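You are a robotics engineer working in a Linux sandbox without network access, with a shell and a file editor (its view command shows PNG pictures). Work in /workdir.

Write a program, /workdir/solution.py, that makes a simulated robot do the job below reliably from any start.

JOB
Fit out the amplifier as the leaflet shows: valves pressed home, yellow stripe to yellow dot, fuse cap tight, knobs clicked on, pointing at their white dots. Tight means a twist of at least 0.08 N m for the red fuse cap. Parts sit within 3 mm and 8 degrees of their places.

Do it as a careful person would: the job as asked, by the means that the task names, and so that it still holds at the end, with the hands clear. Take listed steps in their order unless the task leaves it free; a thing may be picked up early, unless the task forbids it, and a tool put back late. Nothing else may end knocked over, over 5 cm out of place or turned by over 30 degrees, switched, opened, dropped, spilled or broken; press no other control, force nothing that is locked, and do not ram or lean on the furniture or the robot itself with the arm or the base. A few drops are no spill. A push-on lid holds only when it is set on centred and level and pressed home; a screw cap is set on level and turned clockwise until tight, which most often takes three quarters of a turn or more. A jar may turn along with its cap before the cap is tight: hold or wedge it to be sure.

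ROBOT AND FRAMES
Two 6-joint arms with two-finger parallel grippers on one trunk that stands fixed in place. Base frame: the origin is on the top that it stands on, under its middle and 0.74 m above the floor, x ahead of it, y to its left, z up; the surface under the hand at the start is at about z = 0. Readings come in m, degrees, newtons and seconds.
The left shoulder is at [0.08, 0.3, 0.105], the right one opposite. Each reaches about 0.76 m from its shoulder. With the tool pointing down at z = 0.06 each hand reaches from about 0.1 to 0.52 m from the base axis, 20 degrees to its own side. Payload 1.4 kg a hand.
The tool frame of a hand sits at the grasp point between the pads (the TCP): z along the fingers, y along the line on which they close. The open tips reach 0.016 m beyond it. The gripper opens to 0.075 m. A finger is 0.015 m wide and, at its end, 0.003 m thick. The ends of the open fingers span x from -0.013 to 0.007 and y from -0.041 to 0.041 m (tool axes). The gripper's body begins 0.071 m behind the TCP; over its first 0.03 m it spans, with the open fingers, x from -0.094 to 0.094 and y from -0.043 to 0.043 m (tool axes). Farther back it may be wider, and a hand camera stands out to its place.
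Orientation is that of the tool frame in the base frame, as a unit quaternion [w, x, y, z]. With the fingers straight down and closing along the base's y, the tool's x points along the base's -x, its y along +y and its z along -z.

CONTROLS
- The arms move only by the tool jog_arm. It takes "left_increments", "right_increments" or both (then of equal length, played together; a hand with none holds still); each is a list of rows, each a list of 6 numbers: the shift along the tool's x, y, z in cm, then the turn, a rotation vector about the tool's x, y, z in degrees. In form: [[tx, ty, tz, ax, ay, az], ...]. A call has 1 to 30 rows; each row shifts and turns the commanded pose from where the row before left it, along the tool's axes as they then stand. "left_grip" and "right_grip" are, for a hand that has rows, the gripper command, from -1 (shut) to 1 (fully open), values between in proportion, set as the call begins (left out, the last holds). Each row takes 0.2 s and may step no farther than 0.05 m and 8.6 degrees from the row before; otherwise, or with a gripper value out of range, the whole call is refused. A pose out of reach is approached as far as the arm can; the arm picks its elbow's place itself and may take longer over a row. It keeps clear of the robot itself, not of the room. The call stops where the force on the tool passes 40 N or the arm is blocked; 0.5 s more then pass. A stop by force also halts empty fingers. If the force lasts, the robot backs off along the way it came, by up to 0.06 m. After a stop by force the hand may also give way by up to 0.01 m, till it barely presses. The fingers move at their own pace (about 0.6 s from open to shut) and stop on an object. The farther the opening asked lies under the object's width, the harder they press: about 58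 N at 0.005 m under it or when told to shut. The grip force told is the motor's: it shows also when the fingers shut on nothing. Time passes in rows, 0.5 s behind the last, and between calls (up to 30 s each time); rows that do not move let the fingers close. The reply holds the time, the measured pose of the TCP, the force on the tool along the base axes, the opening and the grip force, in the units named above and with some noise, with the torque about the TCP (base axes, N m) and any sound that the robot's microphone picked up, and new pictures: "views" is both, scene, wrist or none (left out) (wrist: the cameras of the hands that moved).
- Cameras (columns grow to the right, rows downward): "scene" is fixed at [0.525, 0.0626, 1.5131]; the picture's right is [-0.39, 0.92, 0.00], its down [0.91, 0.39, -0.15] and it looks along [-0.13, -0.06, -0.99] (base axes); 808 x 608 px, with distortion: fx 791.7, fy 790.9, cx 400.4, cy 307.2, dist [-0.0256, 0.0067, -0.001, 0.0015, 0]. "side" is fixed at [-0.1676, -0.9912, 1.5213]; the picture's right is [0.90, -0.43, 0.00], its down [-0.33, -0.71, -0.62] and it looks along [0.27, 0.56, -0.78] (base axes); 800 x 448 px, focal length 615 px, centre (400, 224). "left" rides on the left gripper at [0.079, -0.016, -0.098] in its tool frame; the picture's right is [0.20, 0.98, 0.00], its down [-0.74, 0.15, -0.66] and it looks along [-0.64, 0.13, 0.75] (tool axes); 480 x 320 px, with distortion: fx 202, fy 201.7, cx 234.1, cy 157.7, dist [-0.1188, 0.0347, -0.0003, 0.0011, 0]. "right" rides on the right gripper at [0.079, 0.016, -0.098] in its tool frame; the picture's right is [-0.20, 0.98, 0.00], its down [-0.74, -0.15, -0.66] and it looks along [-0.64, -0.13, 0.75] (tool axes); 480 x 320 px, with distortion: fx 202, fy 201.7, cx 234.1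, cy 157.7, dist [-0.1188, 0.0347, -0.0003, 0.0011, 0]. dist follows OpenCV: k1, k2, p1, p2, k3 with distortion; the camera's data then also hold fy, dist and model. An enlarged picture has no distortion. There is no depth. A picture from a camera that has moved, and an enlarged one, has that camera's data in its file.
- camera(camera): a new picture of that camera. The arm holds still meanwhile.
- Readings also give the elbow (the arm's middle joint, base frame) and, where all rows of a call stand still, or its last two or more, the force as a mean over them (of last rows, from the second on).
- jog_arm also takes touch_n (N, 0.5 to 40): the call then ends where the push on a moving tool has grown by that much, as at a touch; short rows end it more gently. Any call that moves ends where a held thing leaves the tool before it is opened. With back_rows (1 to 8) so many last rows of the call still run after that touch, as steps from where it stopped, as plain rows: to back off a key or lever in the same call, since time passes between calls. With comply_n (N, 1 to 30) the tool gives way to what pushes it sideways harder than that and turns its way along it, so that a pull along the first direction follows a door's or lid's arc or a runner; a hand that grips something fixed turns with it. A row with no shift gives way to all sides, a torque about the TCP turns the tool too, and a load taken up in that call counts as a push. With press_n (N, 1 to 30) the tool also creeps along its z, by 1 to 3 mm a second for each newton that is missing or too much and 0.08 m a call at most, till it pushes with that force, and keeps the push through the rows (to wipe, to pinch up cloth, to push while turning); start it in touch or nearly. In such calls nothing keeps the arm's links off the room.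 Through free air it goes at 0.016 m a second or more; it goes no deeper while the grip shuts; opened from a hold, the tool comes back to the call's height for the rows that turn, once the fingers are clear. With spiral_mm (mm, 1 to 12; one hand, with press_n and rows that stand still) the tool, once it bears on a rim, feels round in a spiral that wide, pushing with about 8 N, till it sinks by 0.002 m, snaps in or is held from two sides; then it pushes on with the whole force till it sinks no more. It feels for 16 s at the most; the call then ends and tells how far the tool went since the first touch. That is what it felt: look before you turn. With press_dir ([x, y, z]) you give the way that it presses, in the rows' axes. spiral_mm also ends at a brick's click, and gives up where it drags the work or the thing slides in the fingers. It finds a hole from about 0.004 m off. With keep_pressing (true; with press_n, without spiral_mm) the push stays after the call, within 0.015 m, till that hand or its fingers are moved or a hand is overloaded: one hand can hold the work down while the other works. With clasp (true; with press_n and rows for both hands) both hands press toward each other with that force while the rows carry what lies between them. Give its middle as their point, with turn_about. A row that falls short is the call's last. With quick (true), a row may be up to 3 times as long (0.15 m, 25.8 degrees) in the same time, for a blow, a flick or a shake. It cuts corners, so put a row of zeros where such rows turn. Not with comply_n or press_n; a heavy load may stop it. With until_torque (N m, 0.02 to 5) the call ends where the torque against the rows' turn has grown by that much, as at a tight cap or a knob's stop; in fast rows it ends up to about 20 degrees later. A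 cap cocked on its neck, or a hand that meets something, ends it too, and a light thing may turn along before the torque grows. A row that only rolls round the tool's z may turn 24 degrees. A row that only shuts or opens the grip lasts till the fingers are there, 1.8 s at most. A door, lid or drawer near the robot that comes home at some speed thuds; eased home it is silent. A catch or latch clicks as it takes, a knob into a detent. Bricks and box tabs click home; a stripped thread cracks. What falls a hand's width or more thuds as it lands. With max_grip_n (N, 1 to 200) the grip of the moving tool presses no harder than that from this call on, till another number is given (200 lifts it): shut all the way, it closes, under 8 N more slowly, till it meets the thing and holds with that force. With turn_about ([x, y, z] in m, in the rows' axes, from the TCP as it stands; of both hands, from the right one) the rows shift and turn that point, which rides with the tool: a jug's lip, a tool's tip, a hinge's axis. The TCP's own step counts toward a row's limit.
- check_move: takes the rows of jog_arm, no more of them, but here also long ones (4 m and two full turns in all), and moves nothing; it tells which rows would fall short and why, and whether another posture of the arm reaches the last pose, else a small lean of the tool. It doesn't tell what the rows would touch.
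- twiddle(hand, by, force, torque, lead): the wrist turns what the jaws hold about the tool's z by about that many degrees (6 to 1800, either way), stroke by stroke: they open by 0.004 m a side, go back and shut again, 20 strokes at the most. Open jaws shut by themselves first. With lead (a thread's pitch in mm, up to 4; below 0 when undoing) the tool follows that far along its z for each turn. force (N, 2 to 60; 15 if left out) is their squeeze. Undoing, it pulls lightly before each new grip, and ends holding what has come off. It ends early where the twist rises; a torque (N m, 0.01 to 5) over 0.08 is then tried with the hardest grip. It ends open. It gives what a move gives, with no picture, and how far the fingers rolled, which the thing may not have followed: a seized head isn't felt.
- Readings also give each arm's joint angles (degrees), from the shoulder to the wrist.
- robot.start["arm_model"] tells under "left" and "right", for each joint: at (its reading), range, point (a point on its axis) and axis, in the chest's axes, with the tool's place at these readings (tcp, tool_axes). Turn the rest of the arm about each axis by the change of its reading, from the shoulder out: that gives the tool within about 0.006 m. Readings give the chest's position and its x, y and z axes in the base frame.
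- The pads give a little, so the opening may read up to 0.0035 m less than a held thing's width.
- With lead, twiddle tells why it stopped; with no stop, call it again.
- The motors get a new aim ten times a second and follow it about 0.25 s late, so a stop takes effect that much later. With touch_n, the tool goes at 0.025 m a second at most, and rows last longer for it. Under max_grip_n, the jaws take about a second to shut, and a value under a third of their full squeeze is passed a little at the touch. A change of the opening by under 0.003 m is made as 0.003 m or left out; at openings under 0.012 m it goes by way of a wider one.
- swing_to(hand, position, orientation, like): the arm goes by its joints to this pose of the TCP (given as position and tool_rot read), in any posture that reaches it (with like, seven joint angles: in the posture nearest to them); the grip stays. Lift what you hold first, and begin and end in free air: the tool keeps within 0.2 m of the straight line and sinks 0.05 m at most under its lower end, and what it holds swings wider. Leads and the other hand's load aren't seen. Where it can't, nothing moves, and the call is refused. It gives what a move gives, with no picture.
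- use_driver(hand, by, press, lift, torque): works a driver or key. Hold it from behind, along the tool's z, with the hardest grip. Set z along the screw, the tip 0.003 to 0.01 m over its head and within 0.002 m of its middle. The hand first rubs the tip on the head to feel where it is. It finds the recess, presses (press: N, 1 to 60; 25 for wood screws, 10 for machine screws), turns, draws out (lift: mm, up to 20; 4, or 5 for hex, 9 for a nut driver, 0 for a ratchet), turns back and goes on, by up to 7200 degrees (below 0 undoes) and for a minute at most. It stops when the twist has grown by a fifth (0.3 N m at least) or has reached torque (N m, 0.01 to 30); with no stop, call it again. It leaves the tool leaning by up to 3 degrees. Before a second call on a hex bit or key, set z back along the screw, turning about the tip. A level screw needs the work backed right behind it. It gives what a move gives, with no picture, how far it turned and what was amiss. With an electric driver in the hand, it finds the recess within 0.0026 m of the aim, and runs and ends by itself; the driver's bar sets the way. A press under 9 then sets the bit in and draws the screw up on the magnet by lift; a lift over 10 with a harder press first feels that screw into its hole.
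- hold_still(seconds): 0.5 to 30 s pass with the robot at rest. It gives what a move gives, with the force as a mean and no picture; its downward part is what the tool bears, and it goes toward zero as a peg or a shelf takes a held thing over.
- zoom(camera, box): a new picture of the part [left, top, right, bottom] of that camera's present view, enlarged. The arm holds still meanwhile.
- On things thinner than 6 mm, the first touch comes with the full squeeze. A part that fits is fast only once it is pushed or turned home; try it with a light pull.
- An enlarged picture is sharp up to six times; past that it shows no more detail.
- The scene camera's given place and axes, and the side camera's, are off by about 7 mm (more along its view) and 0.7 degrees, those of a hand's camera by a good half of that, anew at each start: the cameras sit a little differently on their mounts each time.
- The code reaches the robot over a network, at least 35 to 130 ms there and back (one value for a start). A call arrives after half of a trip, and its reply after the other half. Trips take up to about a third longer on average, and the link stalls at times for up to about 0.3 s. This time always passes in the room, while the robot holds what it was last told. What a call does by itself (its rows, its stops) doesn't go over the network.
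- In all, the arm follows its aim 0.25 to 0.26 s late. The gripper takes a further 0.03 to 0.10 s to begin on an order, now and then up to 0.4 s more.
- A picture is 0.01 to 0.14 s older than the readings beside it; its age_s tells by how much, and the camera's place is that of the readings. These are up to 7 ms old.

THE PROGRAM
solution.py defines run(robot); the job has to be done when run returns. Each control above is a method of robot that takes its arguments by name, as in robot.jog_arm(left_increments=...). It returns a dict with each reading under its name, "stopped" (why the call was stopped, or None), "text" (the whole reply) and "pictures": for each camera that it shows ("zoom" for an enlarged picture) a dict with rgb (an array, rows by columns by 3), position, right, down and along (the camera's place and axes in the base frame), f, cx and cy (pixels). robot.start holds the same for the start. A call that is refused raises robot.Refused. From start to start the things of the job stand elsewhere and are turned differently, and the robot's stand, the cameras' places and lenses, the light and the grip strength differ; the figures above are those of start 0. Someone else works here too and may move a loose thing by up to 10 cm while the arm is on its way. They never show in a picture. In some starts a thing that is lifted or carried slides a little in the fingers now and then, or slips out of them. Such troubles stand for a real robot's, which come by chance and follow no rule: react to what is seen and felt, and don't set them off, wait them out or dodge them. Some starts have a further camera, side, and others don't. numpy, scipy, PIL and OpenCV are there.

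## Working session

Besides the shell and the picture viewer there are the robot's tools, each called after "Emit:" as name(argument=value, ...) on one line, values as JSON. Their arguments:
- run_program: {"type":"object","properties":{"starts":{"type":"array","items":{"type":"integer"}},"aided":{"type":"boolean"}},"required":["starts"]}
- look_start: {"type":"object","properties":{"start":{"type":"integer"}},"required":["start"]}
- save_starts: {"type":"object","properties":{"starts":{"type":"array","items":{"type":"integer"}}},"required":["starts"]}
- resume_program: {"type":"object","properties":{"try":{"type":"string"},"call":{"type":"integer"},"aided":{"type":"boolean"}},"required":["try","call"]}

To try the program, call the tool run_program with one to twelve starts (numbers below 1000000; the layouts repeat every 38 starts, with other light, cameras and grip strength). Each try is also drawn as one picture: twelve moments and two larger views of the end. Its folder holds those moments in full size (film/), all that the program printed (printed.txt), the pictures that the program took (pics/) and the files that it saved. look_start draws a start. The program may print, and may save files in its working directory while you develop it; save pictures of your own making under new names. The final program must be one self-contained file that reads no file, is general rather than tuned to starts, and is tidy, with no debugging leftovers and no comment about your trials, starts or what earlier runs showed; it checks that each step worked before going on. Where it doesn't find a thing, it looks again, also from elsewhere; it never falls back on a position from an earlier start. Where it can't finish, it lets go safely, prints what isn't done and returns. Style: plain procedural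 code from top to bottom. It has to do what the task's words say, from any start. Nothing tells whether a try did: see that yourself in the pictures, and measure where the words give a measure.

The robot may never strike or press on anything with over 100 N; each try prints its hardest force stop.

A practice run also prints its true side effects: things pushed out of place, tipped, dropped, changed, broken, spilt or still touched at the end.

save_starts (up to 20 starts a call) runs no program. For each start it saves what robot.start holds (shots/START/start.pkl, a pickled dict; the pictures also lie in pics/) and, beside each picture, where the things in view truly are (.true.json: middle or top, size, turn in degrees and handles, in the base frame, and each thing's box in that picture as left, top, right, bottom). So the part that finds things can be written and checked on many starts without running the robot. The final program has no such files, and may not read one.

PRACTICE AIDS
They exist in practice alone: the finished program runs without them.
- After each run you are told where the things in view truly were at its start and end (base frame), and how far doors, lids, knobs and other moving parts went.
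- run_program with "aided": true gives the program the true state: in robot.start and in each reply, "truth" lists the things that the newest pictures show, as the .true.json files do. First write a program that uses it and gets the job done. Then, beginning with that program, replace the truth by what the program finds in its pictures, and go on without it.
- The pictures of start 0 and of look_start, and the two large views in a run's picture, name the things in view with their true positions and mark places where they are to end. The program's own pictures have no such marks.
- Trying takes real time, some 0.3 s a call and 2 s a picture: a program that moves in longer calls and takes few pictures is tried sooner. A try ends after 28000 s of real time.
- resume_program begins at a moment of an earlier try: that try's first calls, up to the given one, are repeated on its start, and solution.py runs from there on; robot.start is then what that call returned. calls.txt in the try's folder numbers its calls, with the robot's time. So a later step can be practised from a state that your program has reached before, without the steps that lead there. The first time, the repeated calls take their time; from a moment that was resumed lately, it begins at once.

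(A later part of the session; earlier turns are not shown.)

Emit:
run_program(starts=[1], aided=true)

```text
start 1: the program ran to its end; ended at 1 s after 8 calls; force stops 0; side effects: none; picture: runs/003_start1/film.png
truly, at the start (base frame, m): amplifier chassis middle [0.323, 0.189, 0.052], turned -88.0 degrees; screening can middle [0.086, 0.132, 0.04], turned 103.0 degrees; screening can middle [0.174, -0.167, 0.04], turned -112.0 degrees; cartridge fuse middle [0.409, -0.103, 0.02], turned -90.0 degrees; tall valve middle [0.193, 0.558, 0.015], turned -120.0 degrees; tall valve middle [0.31, 0.419, 0.057], turned -90.0 degrees; tall valve middle [0.274, 0.562, 0.015], turned 15.0 degrees; tall valve middle [0.346, 0.599, 0.015], turned -121.0 degrees; fat valve middle [0.38, 0.419, 0.062], turned -90.0 degrees; short valve middle [0.08, 0.468, 0.016], turned -49.0 degrees; short valve middle [0.354, -0.055, 0.018], turned 177.0 degrees; red fuse cap middle [0.272, -0.112, 0.013], turned 165.0 degrees; cream knob middle [0.251, -0.02, 0.009], turned 161.0 degrees; cream knob middle [0.074, 0.064, 0.009], turned 150.0 degrees; cream knob middle [0.131, -0.113, 0.009], turned -83.0 degrees; large valve block middle [0.31, 0.452, 0.009], turned -90.0 degrees
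truly, at the end (base frame, m): amplifier chassis middle [0.323, 0.189, 0.052], turned -88.0 degrees; screening can middle [0.086, 0.132, 0.04], turned 103.0 degrees; screening can middle [0.174, -0.167, 0.04], turned -112.0 degrees; cartridge fuse middle [0.409, -0.103, 0.02], turned -90.0 degrees; tall valve middle [0.193, 0.558, 0.015], turned -120.0 degrees; tall valve middle [0.31, 0.419, 0.057], turned -90.0 degrees; tall valve middle [0.274, 0.562, 0.015], turned 15.0 degrees; tall valve middle [0.346, 0.599, 0.015], turned -121.0 degrees; fat valve middle [0.38, 0.419, 0.062], turned -90.0 degrees; short valve middle [0.08, 0.468, 0.016], turned -49.0 degrees; short valve middle [0.354, -0.055, 0.018], turned 177.0 degrees; red fuse cap middle [0.272, -0.112, 0.013], turned 165.0 degrees; cream knob middle [0.251, -0.02, 0.009], turned 161.0 degrees; cream knob middle [0.074, 0.064, 0.009], turned 150.0 degrees; cream knob middle [0.131, -0.113, 0.009], turned -83.0 degrees; large valve block middle [0.31, 0.452, 0.009], turned -90.0 degrees
2.97 times; it has an f, cx and cy of its own
{'position': array([-0.1713,  0.2516,  1.1151]), 'right': array([-0.0845, -0.9964,  0.    ]), 'down': array([-0.9471,  0.0803, -0.3107]), 'along': array([ 0.3096, -0.0262, -0.9505]), 'f': 1974.3, 'cx': -28.1, 'cy': 925.3, 'age_s': 0.116, 'rgb': (609, 808, 3)}
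5.96 times; it has an f, cx and cy of its own
{'position': array([-0.1713,  0.2516,  1.1151]), 'right': array([-0.0845, -0.9964,  0.    ]), 'down': array([-0.9471,  0.0803, -0.3107]), 'along': array([ 0.3096, -0.0262, -0.9505]), 'f': 3955.8, 'cx': -85.9, 'cy': 1854.0, 'age_s': 0.123, 'rgb': (609, 808, 3)}
5.93 times; it has an f, cx and cy of its own
{'position': array([-0.1713,  0.2516,  1.1151]), 'right': array([-0.0845, -0.9964,  0.    ]), 'down': array([-0.9471,  0.0803, -0.3107]), 'along': array([ 0.3096, -0.0262, -0.9505]), 'f': 3939.2, 'cx': -830.0, 'cy': 1846.2, 'age_s': 0.121, 'rgb': (609, 808, 3)}
5.97 times; it has an f, cx and cy of its own
{'position': array([-0.1713,  0.2516,  1.1151]), 'right': array([-0.0845, -0.9964,  0.    ]), 'down': array([-0.9471,  0.0803, -0.3107]), 'along': array([ 0.3096, -0.0262, -0.9505]), 'f': 3960.6, 'cx': -86.6, 'cy': 1664.0, 'age_s': 0.108, 'rgb': (609, 808, 3)}
5.94 times; it has an f, cx and cy of its own
{'position': array([-0.1713,  0.2516,  1.1151]), 'right': array([-0.0845, -0.9964,  0.    ]), 'down': array([-0.9471,  0.0803, -0.3107]), 'along': array([ 0.3096, -0.0262, -0.9505]), 'f': 3943.9, 'cx': -800.3, 'cy': 1659.7, 'age_s': 0.105, 'rgb': (609, 808, 3)}
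5.97 times; it has an f, cx and cy of its own
{'position': array([-0.1713,  0.2516,  1.1151]), 'right': array([-0.0845, -0.9964,  0.    ]), 'down': array([-0.9471,  0.0803, -0.3107]), 'along': array([ 0.3096, -0.0262, -0.9505]), 'f': 3965.4, 'cx': -86.7, 'cy': 1380.3, 'age_s': 0.102, 'rgb': (609, 808, 3)}
5.95 times; it has an f, cx and cy of its own
{'position': array([-0.1713,  0.2516,  1.1151]), 'right': array([-0.0845, -0.9964,  0.    ]), 'down': array([-0.9471,  0.0803, -0.3107]), 'along': array([ 0.3096, -0.0262, -0.9505]), 'f': 3948.7, 'cx': -801.3, 'cy': 1376.9, 'age_s': 0.133, 'rgb': (609, 808, 3)}
4.19 times; it has an f, cx and cy of its own
{'position': array([-0.1713,  0.2516,  1.1151]), 'right': array([-0.0845, -0.9964,  0.    ]), 'down': array([-0.9471,  0.0803, -0.3107]), 'along': array([ 0.3096, -0.0262, -0.9505]), 'f': 2784.2, 'cx': 279.9, 'cy': 660.2, 'age_s': 0.13, 'rgb': (609, 808, 3)}
```

```bash
cd /workdir; ls -R runs | head -60; cat runs/003_start1/calls.txt
```

```text
runs:
003_start1

runs/003_start1:
calls.txt
film
film.png
pics
printed.txt
solution.py

runs/003_start1/film:
00_0s.png
01_0s.png
02_0s.png
03_0s.png
04_0s.png
05_0s.png
06_1s.png
07_1s.png
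08_1s.png
09_1s.png
10_1s.png
11_1s.png

runs/003_start1/pics:
000_left.json
000_left.png
000_right.json
000_right.png
000_scene.json
000_scene.png
000_side.json
000_side.png
001_zoom.json
001_zoom.png
002_zoom.json
002_zoom.png
003_zoom.json
003_zoom.png
004_zoom.json
004_zoom.png
005_zoom.json
005_zoom.png
006_zoom.json
006_zoom.png
007_zoom.json
007_zoom.png
008_zoom.json
008_zoom.png
1 0.1 s zoom
2 0.2 s zoom
3 0.3 s zoom
4 0.5 s zoom
5 0.6 s zoom
6 0.7 s zoom
7 0.9 s zoom
8 1.0 s zoom
```

```bash
cd /workdir; python3 -c "
import cv2,numpy as np
ims=[cv2.imread(f'runs/003_start1/pics/00{i}_zoom.png') for i in range(2,8)]
cv2.imwrite('view/a.png',np.vstack([np.hstack(ims[0:2])[:520],np.hstack(ims[2:4])[90:520],np.hstack(ims[4:6])[100:500]]))
"
```

```text
(no output)
```

View /workdir/view/a.png

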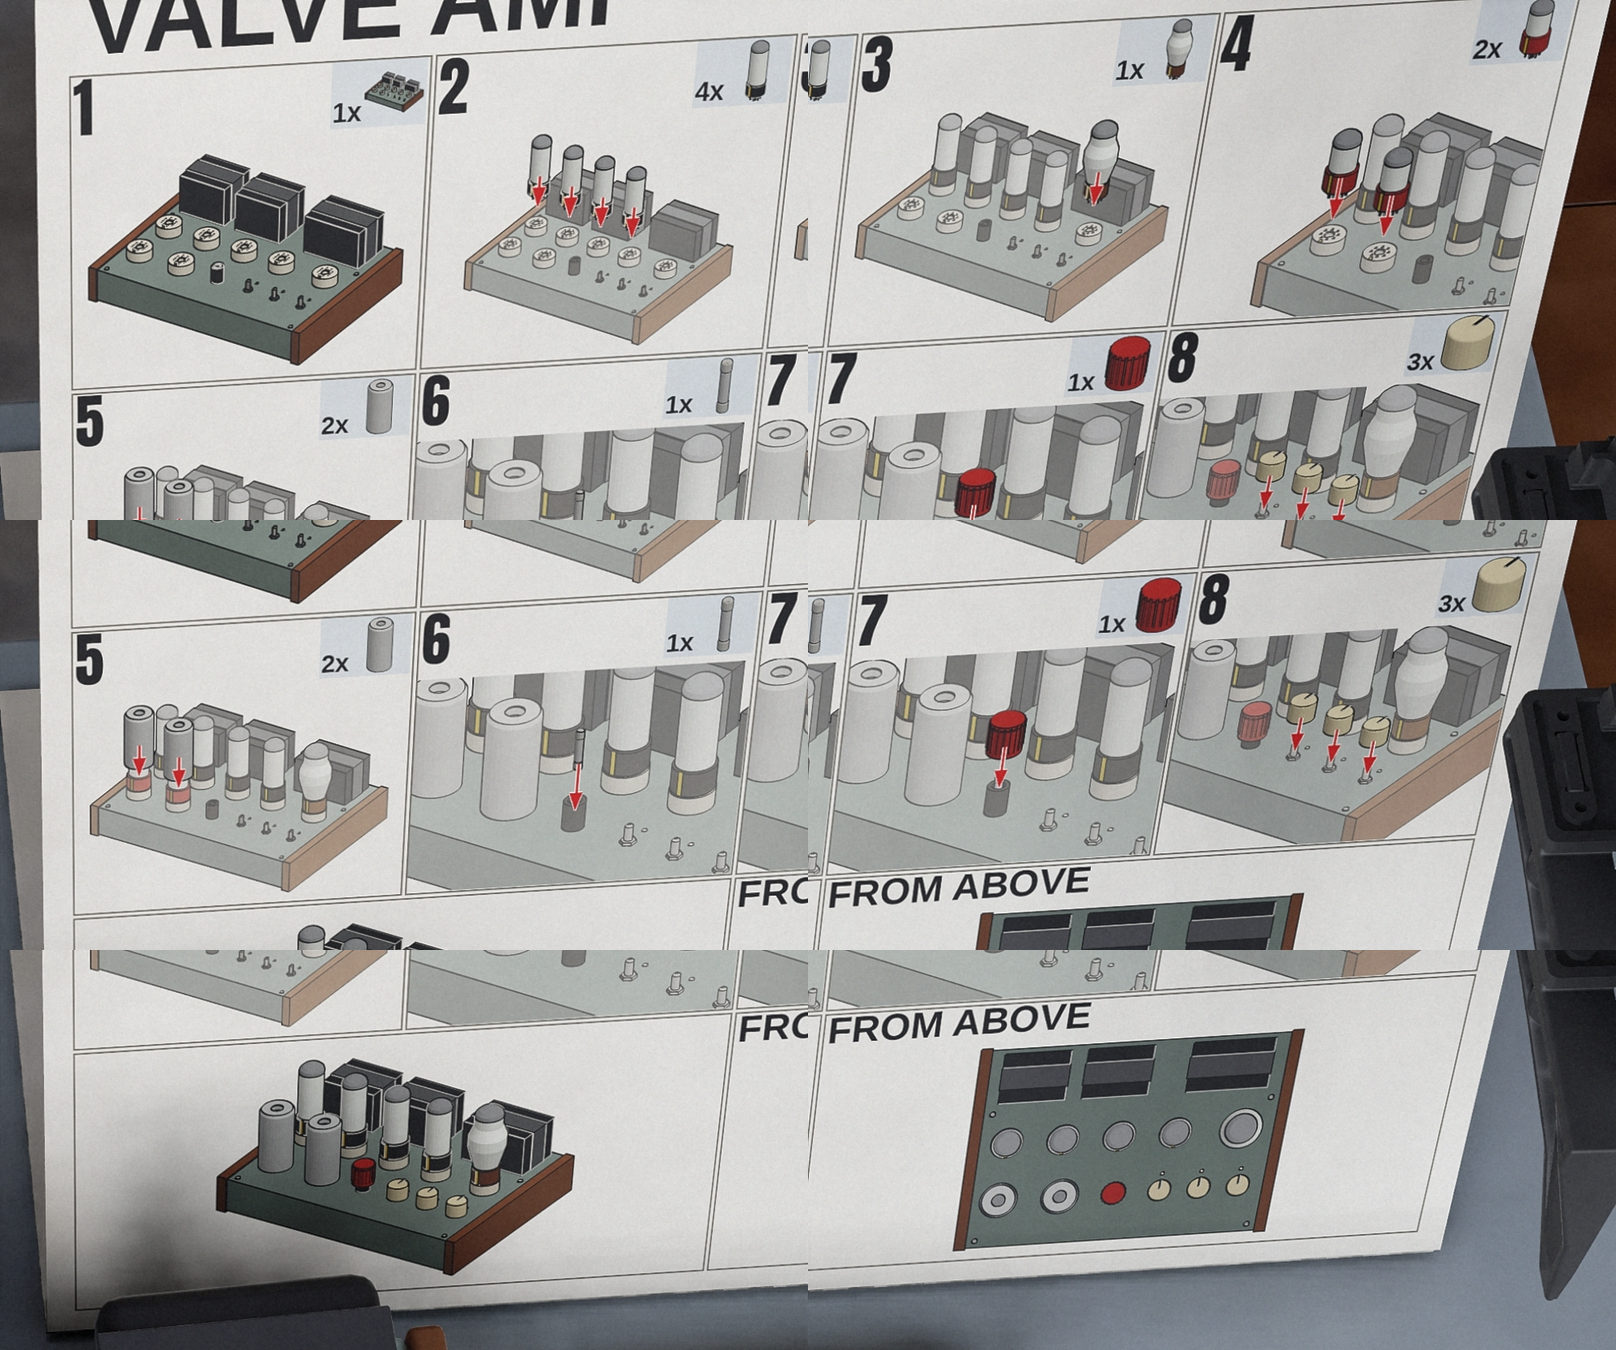

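View /workdir/runs/003_start1/pics/008_zoom.png

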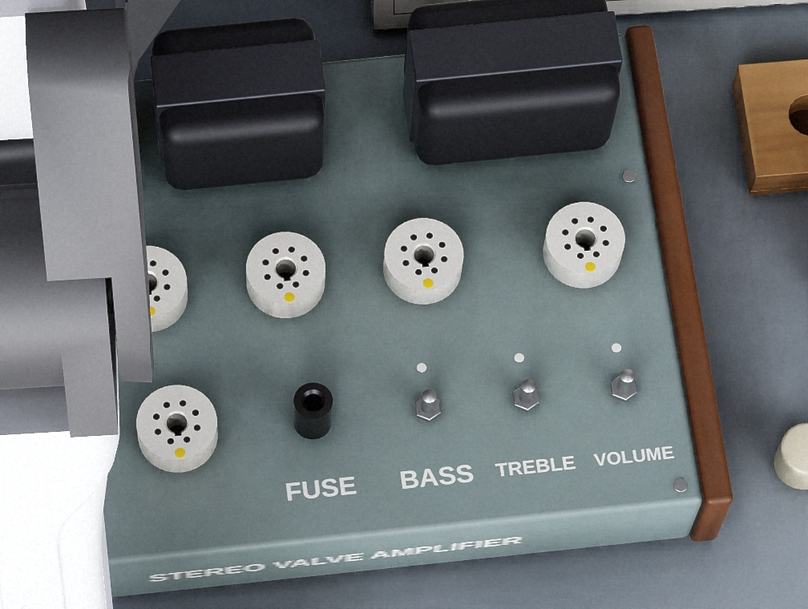

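View /workdir/runs/003_start1/film.png

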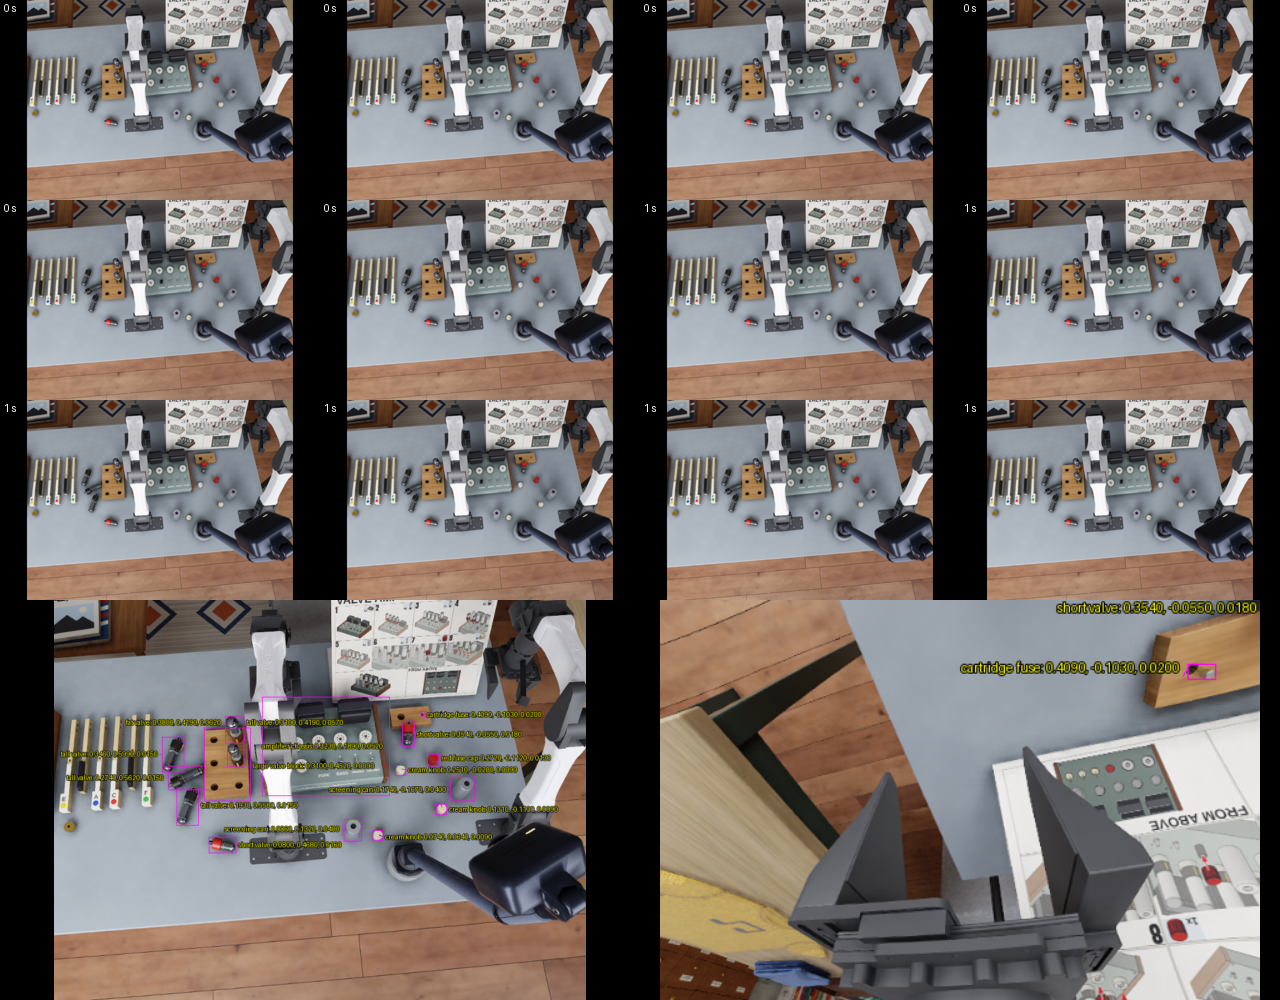

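```bash
cd /workdir; cat > tools/lay.py <<'E'
import json,glob,pickle,sys
import numpy as np, cv2
def things(i):
    th={}
    for f in glob.glob(f'/workdir/shots/{i}/pics/*.true.json'):
        for t in json.load(open(f))['things']:
            th[(t['name'],tuple(t['centre']))]=t
    return list(th.values())
if __name__=='__main__':
  tiles=[]
  for i in range(38):
    S=330
    im=np.full((300,480,3),255,np.uint8)
    P=lambda x,y:(int(240-y*S),int(260-x*S))
    for sy in(.3,-.3):
        cv2.circle(im,P(.06,sy),10,(0,0,0),-1);cv2.circle(im,P(.06,sy),int(.5*S),(200,200,200),1)
    cv2.circle(im,P(0,0),8,(0,0,0),1)
    n=0
    for t in things(i):
        c=t['centre'];a=np.radians(t['yaw']);s=t['size'];nm=t['name']
        u=np.array([np.cos(a),np.sin(a)]);v=np.array([-u[1],u[0]])
        if 'chassis' in nm or 'block' in nm:
            pts=[np.array(c[:2])+u*s[0]/2*p+v*s[1]/2*q for p,q in((1,1),(1,-1),(-1,-1),(-1,1))]
            cv2.polylines(im,[np.array([P(*p) for p in pts])],True,(0,120,0) if 'chas' in nm else (0,120,200),1)
            if 'chas' in nm:
                cv2.line(im,P(*pts[0]),P(*pts[3]),(0,0,0),5)
        else:
            n+=1
            col={'tall':(0,0,0),'fat ':(0,100,180),'shor':(0,0,255),'scre':(150,150,150),'crea':(0,200,200),'red ':(255,0,255),'cart':(255,0,0)}[nm[:4]]
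            if t['tilt']>30:
                cv2.line(im,P(*(np.array(c[:2])+v*s[2]/2)),P(*(np.array(c[:2])-v*s[2]/2)),col,4)
            else: cv2.circle(im,P(*c[:2]),max(2,int(s[0]/2*S)),col,-1)
    cv2.putText(im,f'{i} n={n}',(5,20),0,.6,(0,0,0),2);cv2.rectangle(im,(0,0),(479,299),(0,0,0),1)
    tiles.append(im)
  tiles+=[tiles[0]*0]*2
  for k in(0,20):
    cv2.imwrite(f'view/lay{k}.png',np.vstack([np.hstack(tiles[k+r*4:k+r*4+4]) for r in range(5)]))
E
python3 tools/lay.py; python3 -c "
import sys;sys.path.insert(0,'tools')
from lay import *
import collections
c=collections.Counter()
for i in range(38):
    for t in things(i): c[(t['name'],tuple(t['size']),t['tilt'])]+=1
for k in sorted(c):print(k,c[k])
"
```

```text
('amplifier chassis', (0.328, 0.224, 0.104), 0) 38
('black key', (0.012, 0.219, 0.034), 0) 3
('cartridge fuse', (0.006, 0.006, 0.032), 0) 37
('cream knob', (0.024, 0.024, 0.018), 0) 114
('fat valve', (0.044, 0.044, 0.115), 0) 7
('fat valve', (0.044, 0.044, 0.115), 83) 3
('fat valve', (0.044, 0.044, 0.115), 98) 28
('large valve block', (0.12, 0.2, 0.018), 0) 19
('red fuse cap', (0.025, 0.025, 0.026), 0) 38
('screening can', (0.039, 0.037, 0.079), 0) 76
('short valve', (0.032, 0.032, 0.071), 0) 37
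('short valve', (0.032, 0.032, 0.071), 31) 1
('short valve', (0.032, 0.032, 0.071), 96) 36
('short valve', (0.032, 0.032, 0.071), 100) 2
('small valve block', (0.112, 0.056, 0.018), 0) 15
('tall valve', (0.032, 0.032, 0.104), 0) 52
('tall valve', (0.032, 0.032, 0.104), 21) 1
('tall valve', (0.032, 0.032, 0.104), 28) 1
('tall valve', (0.032, 0.032, 0.104), 29) 1
('tall valve', (0.032, 0.032, 0.104), 92) 97
('white f key', (0.022, 0.27, 0.022), 0) 2Traceback (most recent call last):
  File "/workdir/tools/lay.py", line 29, in <module>
    col={'tall':(0,0,0),'fat ':(0,100,180),'shor':(0,0,255),'scre':(150,150,150),'crea':(0,200,200),'red ':(255,0,255),'cart':(255,0,0)}[nm[:4]]
        ~~~~~~~~~~~~~~~~~~~~~~~~~~~~~~~~~~~~~~~~~~~~~~~~~~~~~~~~~~~~~~~~~~~~~~~~~~~~~~~~~~~~~~~~~~~~~~~~~~~~~~~~~~~~~~~~~~~~~~~~~~~~~~~~^^^^^^^^
KeyError: 'whit'
```

View /workdir/view/lay0.png

```text
The path /workdir/view/lay0.png does not exist. Please provide a valid path.
```

View /workdir/view/lay20.png

```text
The path /workdir/view/lay20.png does not exist. Please provide a valid path.
```

```bash
cd /workdir; sed -i "s/\[nm\[:4\]\]/.get(nm[:4],(0,255,0))/" tools/lay.py; python3 tools/lay.py; python3 -c "
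import sys;sys.path.insert(0,'tools')
from lay import *
for i in range(38):
    for t in things(i):
        if t['tilt'] not in (0,92,96,98): print(i,t)
"
```

```text
1 {'name': 'short valve', 'centre': [0.354, -0.055, 0.018], 'size': [0.032, 0.032, 0.071], 'yaw': 177.0, 'tilt': 100, 'foot_top_z': [-0.004, 0.04]}
9 {'name': 'tall valve', 'centre': [0.362, 0.215, 0.047], 'size': [0.032, 0.032, 0.104], 'yaw': 72.0, 'tilt': 29, 'foot_top_z': [-0.008, 0.102], 'box': [63, 7, 192, 67]}
13 {'name': 'short valve', 'centre': [0.383, -0.61, 0.018], 'size': [0.032, 0.032, 0.071], 'yaw': 175.0, 'tilt': 100, 'foot_top_z': [-0.005, 0.04]}
18 {'name': 'fat valve', 'centre': [0.529, 0.371, 0.021], 'size': [0.044, 0.044, 0.115], 'yaw': -1.0, 'tilt': 83, 'foot_top_z': [-0.017, 0.059], 'box': [231, 180, 287, 213]}
22 {'name': 'tall valve', 'centre': [0.354, 0.17, 0.051], 'size': [0.032, 0.032, 0.104], 'yaw': 81.0, 'tilt': 21, 'foot_top_z': [-0.004, 0.106], 'box': [-12, 14, 140, 75]}
26 {'name': 'fat valve', 'centre': [0.593, 0.218, 0.021], 'size': [0.044, 0.044, 0.115], 'yaw': -48.0, 'tilt': 83, 'foot_top_z': [-0.015, 0.057], 'box': [162, 185, 189, 223]}
30 {'name': 'tall valve', 'centre': [0.349, 0.264, 0.047], 'size': [0.032, 0.032, 0.104], 'yaw': -169.0, 'tilt': 28, 'foot_top_z': [-0.007, 0.102], 'box': [148, 16, 250, 71]}
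31 {'name': 'fat valve', 'centre': [0.558, 0.248, 0.021], 'size': [0.044, 0.044, 0.115], 'yaw': -51.0, 'tilt': 83, 'foot_top_z': [-0.011, 0.053], 'box': [161, 168, 217, 207]}
35 {'name': 'short valve', 'centre': [0.236, -0.029, 0.032], 'size': [0.032, 0.032, 0.071], 'yaw': -18.0, 'tilt': 31, 'foot_top_z': [-0.009, 0.073]}
```

View /workdir/view/lay0.png

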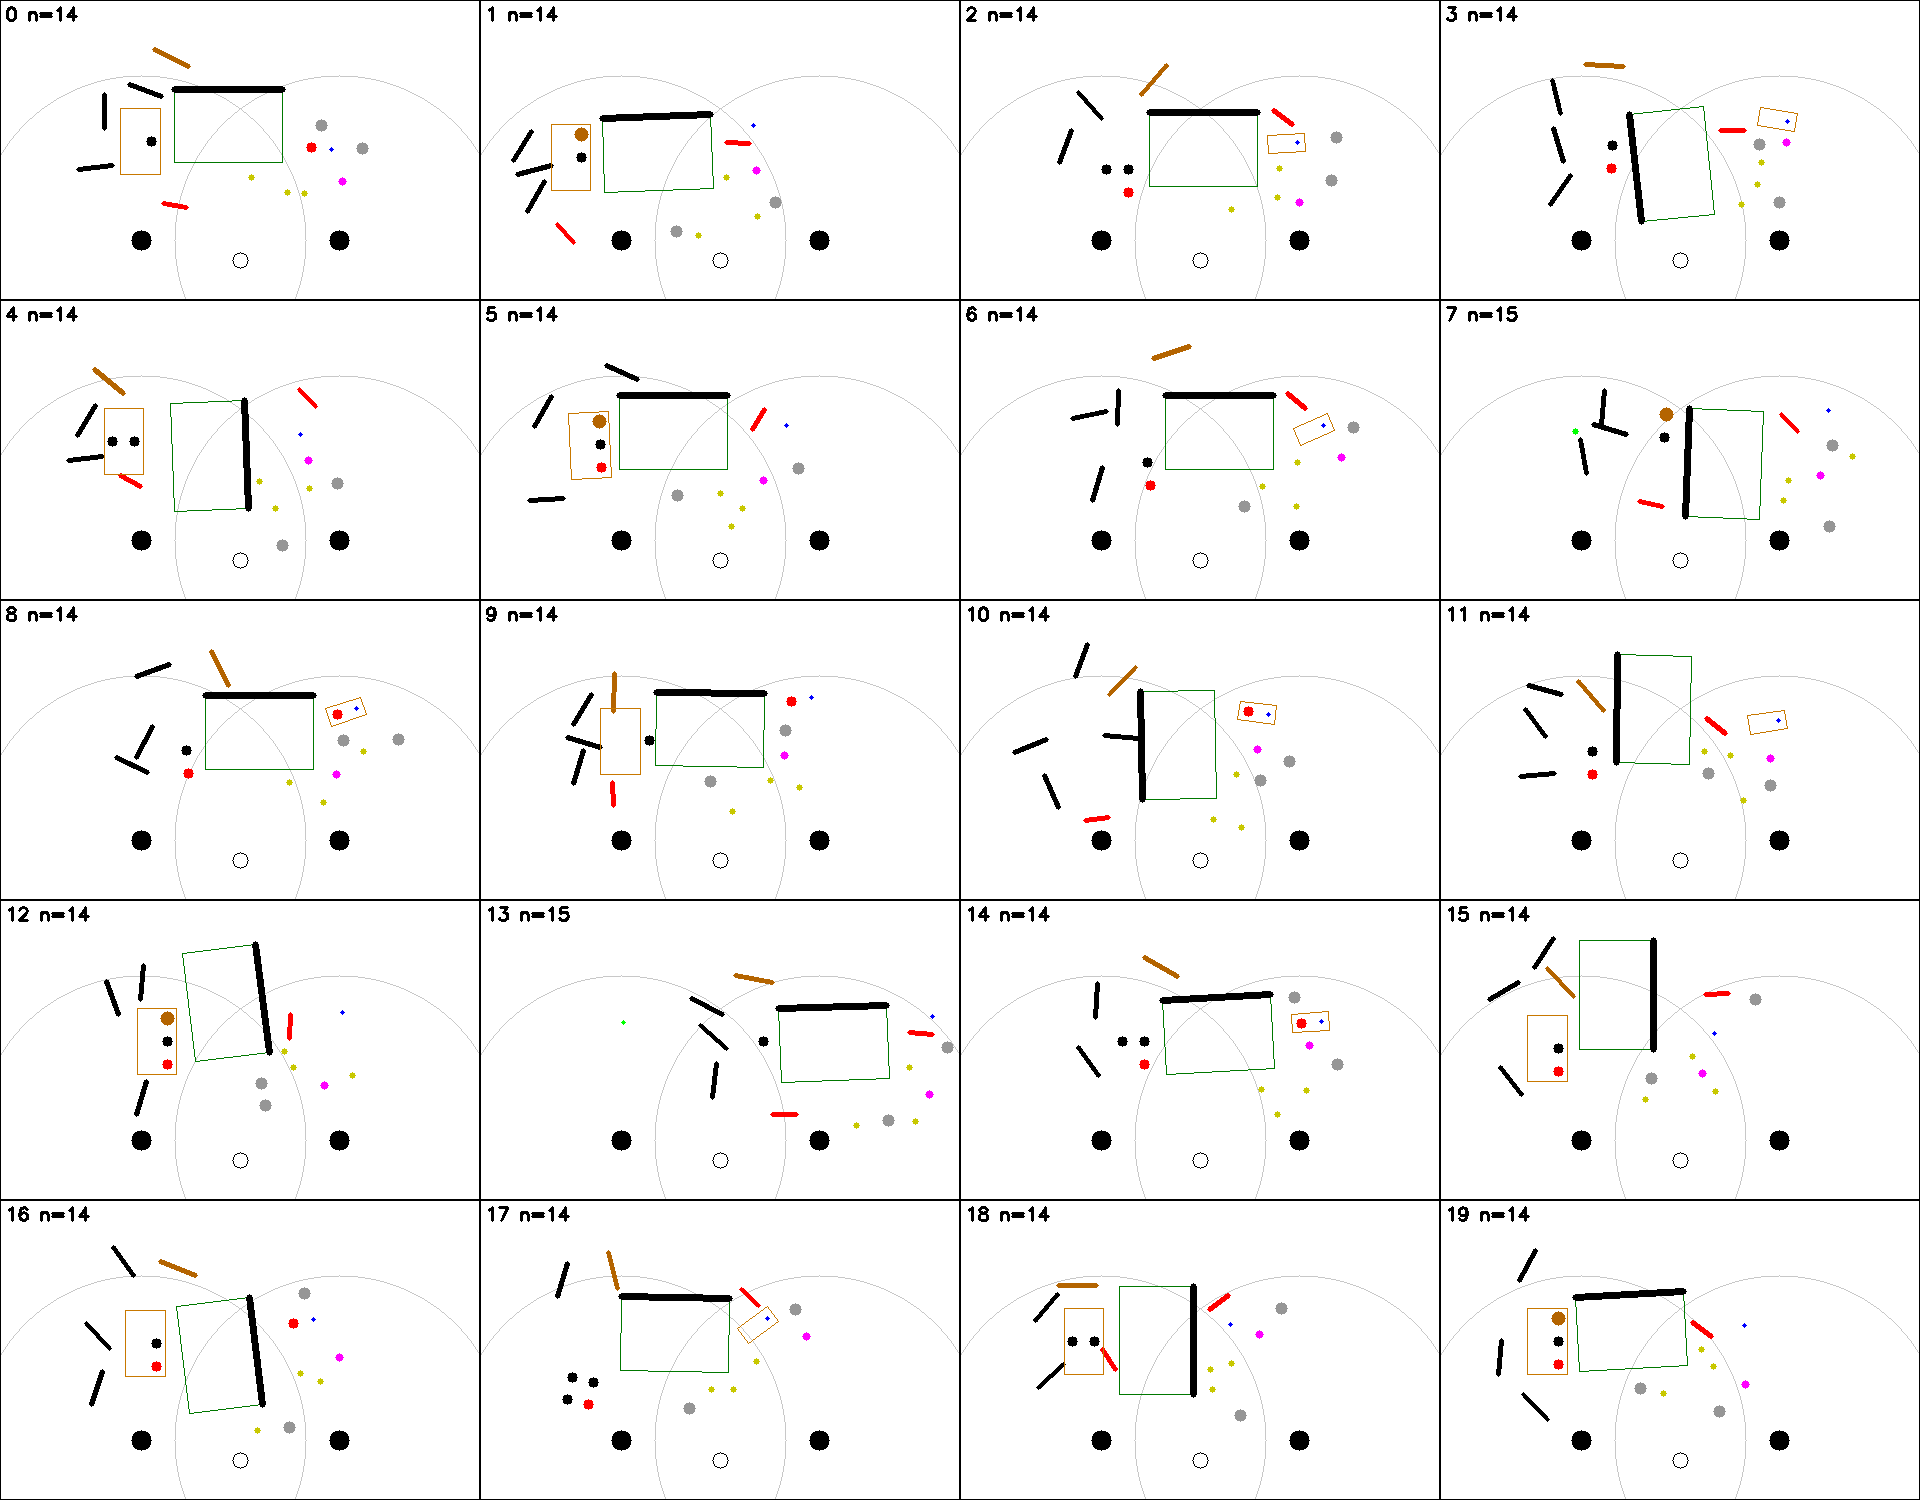

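View /workdir/view/lay20.png

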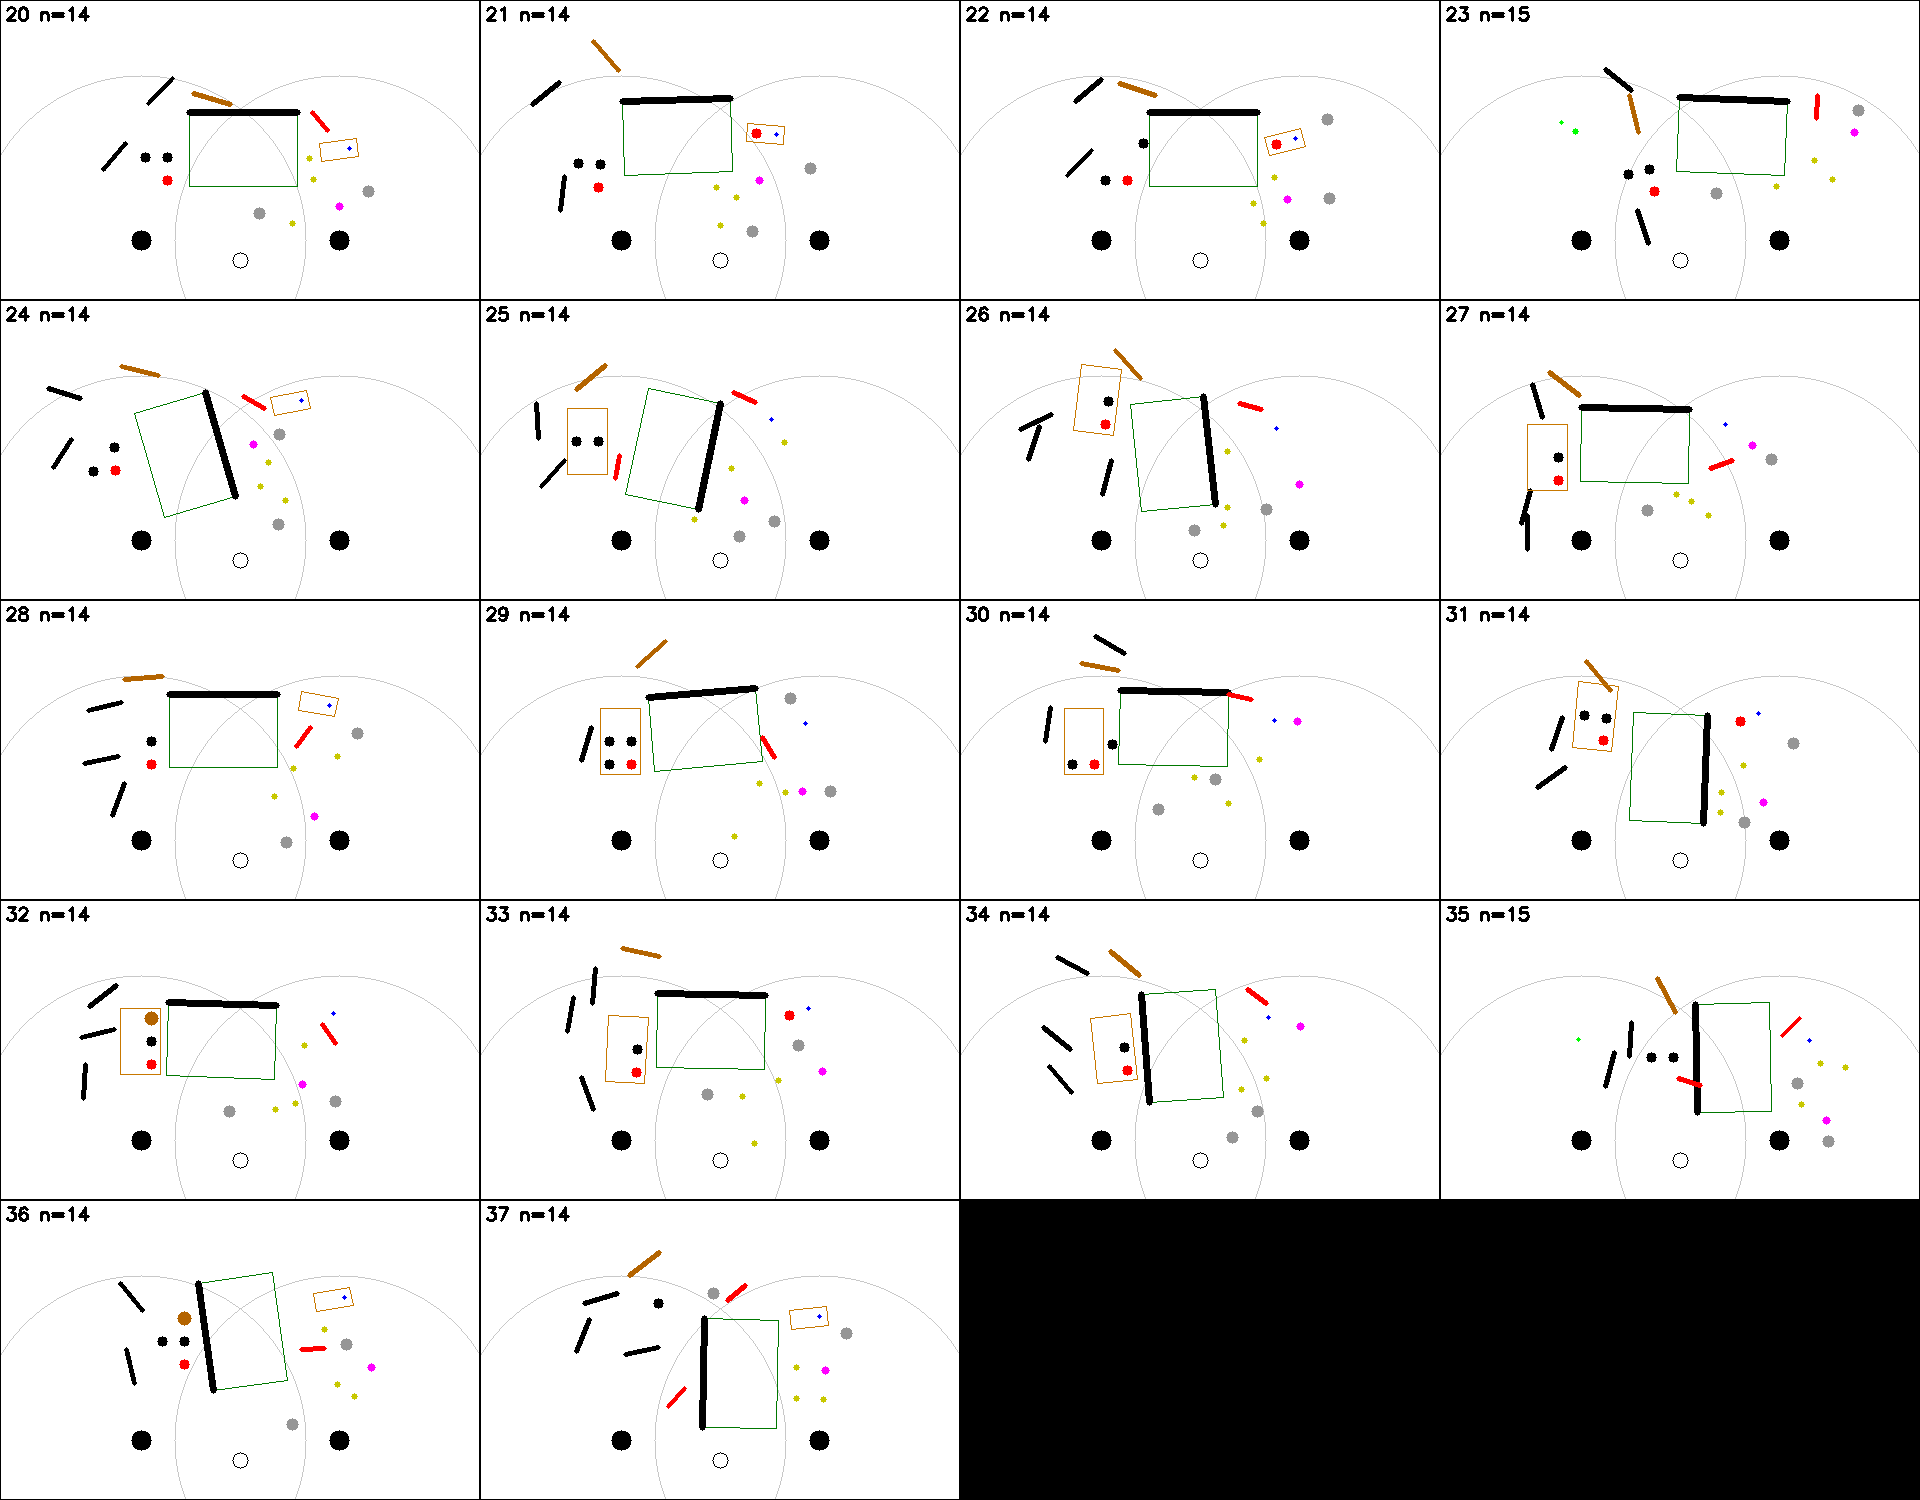

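```bash
cd /workdir
cat > solution.py <<'E'
import numpy as np, time, os, pickle
def run(robot):
    print(os.getcwd(), os.cpu_count(), os.listdir('.'))
    import cv2, scipy; print(cv2.__version__, scipy.__version__, np.__version__)
    print([m for m in dir(robot) if not m.startswith('_')])
    t=time.time()
    def z(c,b):
        t=time.time(); r=robot.zoom(camera=c,box=b); print('zoom',c,time.time()-t, r.keys()); return r
    z('scene',[160,200,300,350]); z('side',[460,200,580,300]); z('side',[360,70,460,170]); z('left',[0,0,480,320]); z('left',[170,10,250,100])
    for k in range(3):
        t=time.time(); r=robot.jog_arm(left_increments=[[0,0,-.2,0,0,0]]*10); print(time.time()-t, r['text'])
    t=time.time(); r=robot.camera(camera='left'); print(time.time()-t, r['text'], r.keys())
    t=time.time(); r=robot.hold_still(seconds=10); print(time.time()-t, r['text'], r.keys())
    t=time.time(); r=robot.check_move(left_increments=[[0,0,-5,0,0,0]]*4); print(time.time()-t, r)
    t=time.time(); r=robot.swing_to(hand='left',position=[.4,.3,.3],orientation=[.5,0,.866,0]); print(time.time()-t, r)
    t=time.time(); r=robot.swing_to(hand='right',position=[.4,-.3,.3],orientation=[.5,0,.866,0]); print(time.time()-t, r)
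    z('side',[400,150,600,330]); z('scene',[130,100,330,350]); z('scene',[300,270,520,455])
    t=time.time(); a=np.random.rand(1000,1000); a@a; [np.sin(a) for i in range(20)]; print('cpu',time.time()-t)
E
```

```text
(no output)
```

Emit:
run_program(starts=[0])

```text
start 0: the program ran to its end; ended at 19 s after 16 calls; force stops 0; side effects: none; picture: runs/004_start0/film.png
truly, at the start (base frame, m): amplifier chassis middle [0.406, 0.035, 0.052], turned -90.0 degrees; screening can middle [0.338, -0.37, 0.04], turned -59.0 degrees; screening can middle [0.409, -0.247, 0.04], turned -169.0 degrees; cartridge fuse middle [0.335, -0.277, 0.02], turned -96.0 degrees; tall valve middle [0.28, 0.439, 0.015], turned -173.0 degrees; tall valve middle [0.36, 0.269, 0.057], turned -90.0 degrees; tall valve middle [0.513, 0.287, 0.015], turned -21.0 degrees; tall valve middle [0.449, 0.411, 0.015], turned -91.0 degrees; fat valve middle [0.612, 0.208, 0.023], turned 152.0 degrees; short valve middle [0.165, 0.198, 0.016], turned -12.0 degrees; short valve middle [0.341, -0.217, 0.041], turned -96.0 degrees; red fuse cap middle [0.238, -0.312, 0.013], turned -86.0 degrees; cream knob middle [0.251, -0.034, 0.009], turned -177.0 degrees; cream knob middle [0.206, -0.143, 0.009], turned -41.0 degrees; cream knob middle [0.202, -0.194, 0.009], turned 161.0 degrees; large valve block middle [0.36, 0.302, 0.009], turned -90.0 degrees
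truly, at the end (base frame, m): amplifier chassis middle [0.406, 0.035, 0.052], turned -90.0 degrees; screening can middle [0.338, -0.37, 0.04], turned -59.0 degrees; screening can middle [0.409, -0.247, 0.04], turned -169.0 degrees; tall valve middle [0.28, 0.439, 0.015], turned -173.0 degrees; tall valve middle [0.36, 0.269, 0.057], turned -90.0 degrees; tall valve middle [0.513, 0.287, 0.015], turned -21.0 degrees; tall valve middle [0.449, 0.411, 0.015], turned -91.0 degrees; fat valve middle [0.612, 0.208, 0.023], turned 152.0 degrees; short valve middle [0.165, 0.198, 0.016], turned -12.0 degrees; short valve middle [0.341, -0.217, 0.041], turned -96.0 degrees; red fuse cap middle [0.238, -0.312, 0.013], turned -86.0 degrees; cream knob middle [0.251, -0.034, 0.009], turned -177.0 degrees; cream knob middle [0.206, -0.143, 0.009], turned -41.0 degrees; cream knob middle [0.202, -0.194, 0.009], turned 161.0 degrees; large valve block middle [0.36, 0.302, 0.009], turned -90.0 degrees; small valve block middle [0.338, -0.244, 0.009], turned -96.0 degrees
 'left_grasp_force': 0.0, 'left_joint angles': [0.1, -20.9, 0.0, 99.4, 41.4, 90.4, 0.1], 'left_elbow': [-0.014, 0.2999, 0.3519], 'right_position': [0.3987, -0.2969, 0.1278], 'right_tool_rot': [-0.01, 0.0, 1.0, 0.002], 'right_force': [-0.4, 0.4, -0.4], 'right_torque': [-0.02, 0.0, 0.02], 'right_grip_width': 0.0751, 'right_grasp_force': 0.0, 'right_joint angles': [0.4, 26.1, 0.0, 72.0, 83.0, 89.8, 0.4], 'right_elbow': [0.196, -0.2991, 0.3419], 'chest position': [0.0001, -0.0, 0.1049], 'chest axes': [[1.0, 0.0001, 0.0], [-0.0001, 1.0, 0.0], [0.0, 0.0, 1.0]], 'pictures': {}}
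0.7751588821411133 {'stopped': None, 'text': 't: 18.4\nleft_position: [0.3999, 0.2997, 0.3012]\nleft_tool_rot: [0.5, 0.0, 0.866, 0.0]\nleft_force: [0.3, 0.5, 0.7]\nleft_torque: [0.0, -0.02, -0.04]\nleft_grip_width: 0.0751\nleft_grasp_force: 0.1\nleft_joint angles: [0.1, -20.9, 0.0, 99.4, 41.4, 90.1, 0.1]\nleft_elbow: [-0.014, 0.2999, 0.3519]\nright_position: [0.4002, -0.2998, 0.298]\nright_tool_rot: [0.499, 0.0, 0.866, 0.001]\nright_force: [-0.7, -0.1, -1.7]\nright_torque: [-0.02, -0.08, -0.04]\nright_grip_width: 0.0751\nright_grasp_force: 0.0\nright_joint angles: [0.0, -21.0, 0.0, 100.1, 41.0, 89.9, 0.1]\nright_elbow: [-0.015, -0.3, 0.3511]\nchest position: [0.0001, -0.0, 0.1049]\nchest axes: [[1.0, -0.0001, 0.0], [0.0001, 1.0, 0.0], [0.0, 0.0, 1.0]]', 't': 18.4, 'left_position': [0.3999, 0.2997, 0.3012], 'left_tool_rot': [0.5, 0.0, 0.866, 0.0], 'left_force': [0.3, 0.5, 0.7], 'left_torque': [0.0, -0.02, -0.04], 'left_grip_width': 0.0751, 'left_grasp_force': 0.1, 'left_joint angles': [0.1, -20.9, 0.0, 99.4, 41.4, 90.1, 0.1], 'left_elbow': [-0.014, 0.2999, 0.3519], 'right_position': [0.4002, -0.2998, 0.298], 'right_tool_rot': [0.499, 0.0, 0.866, 0.001], 'right_force': [-0.7, -0.1, -1.7], 'right_torque': [-0.02, -0.08, -0.04], 'right_grip_width': 0.0751, 'right_grasp_force': 0.0, 'right_joint angles': [0.0, -21.0, 0.0, 100.1, 41.0, 89.9, 0.1], 'right_elbow': [-0.015, -0.3, 0.3511], 'chest position': [0.0001, -0.0, 0.1049], 'chest axes': [[1.0, -0.0001, 0.0], [0.0001, 1.0, 0.0], [0.0, 0.0, 1.0]], 'pictures': {}}
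zoom side 0.5734097957611084 dict_keys(['stopped', 'text', '2.49 times; it has an f, cx and cy of its own', 'pictures'])
zoom scene 0.7546279430389404 dict_keys(['stopped', 'text', '2.42 times; it has an f, cx and cy of its own', 'pictures'])
zoom scene 0.7592170238494873 dict_keys(['stopped', 'text', '3.28 times; it has an f, cx and cy of its own', 'pictures'])
cpu 0.335848331451416
```

```bash
cd /workdir; ls runs/*
```

```text
runs/003_start1:
calls.txt
film
film.png
pics
printed.txt
solution.py

runs/004_start0:
calls.txt
film
film.png
pics
printed.txt
solution.py
```

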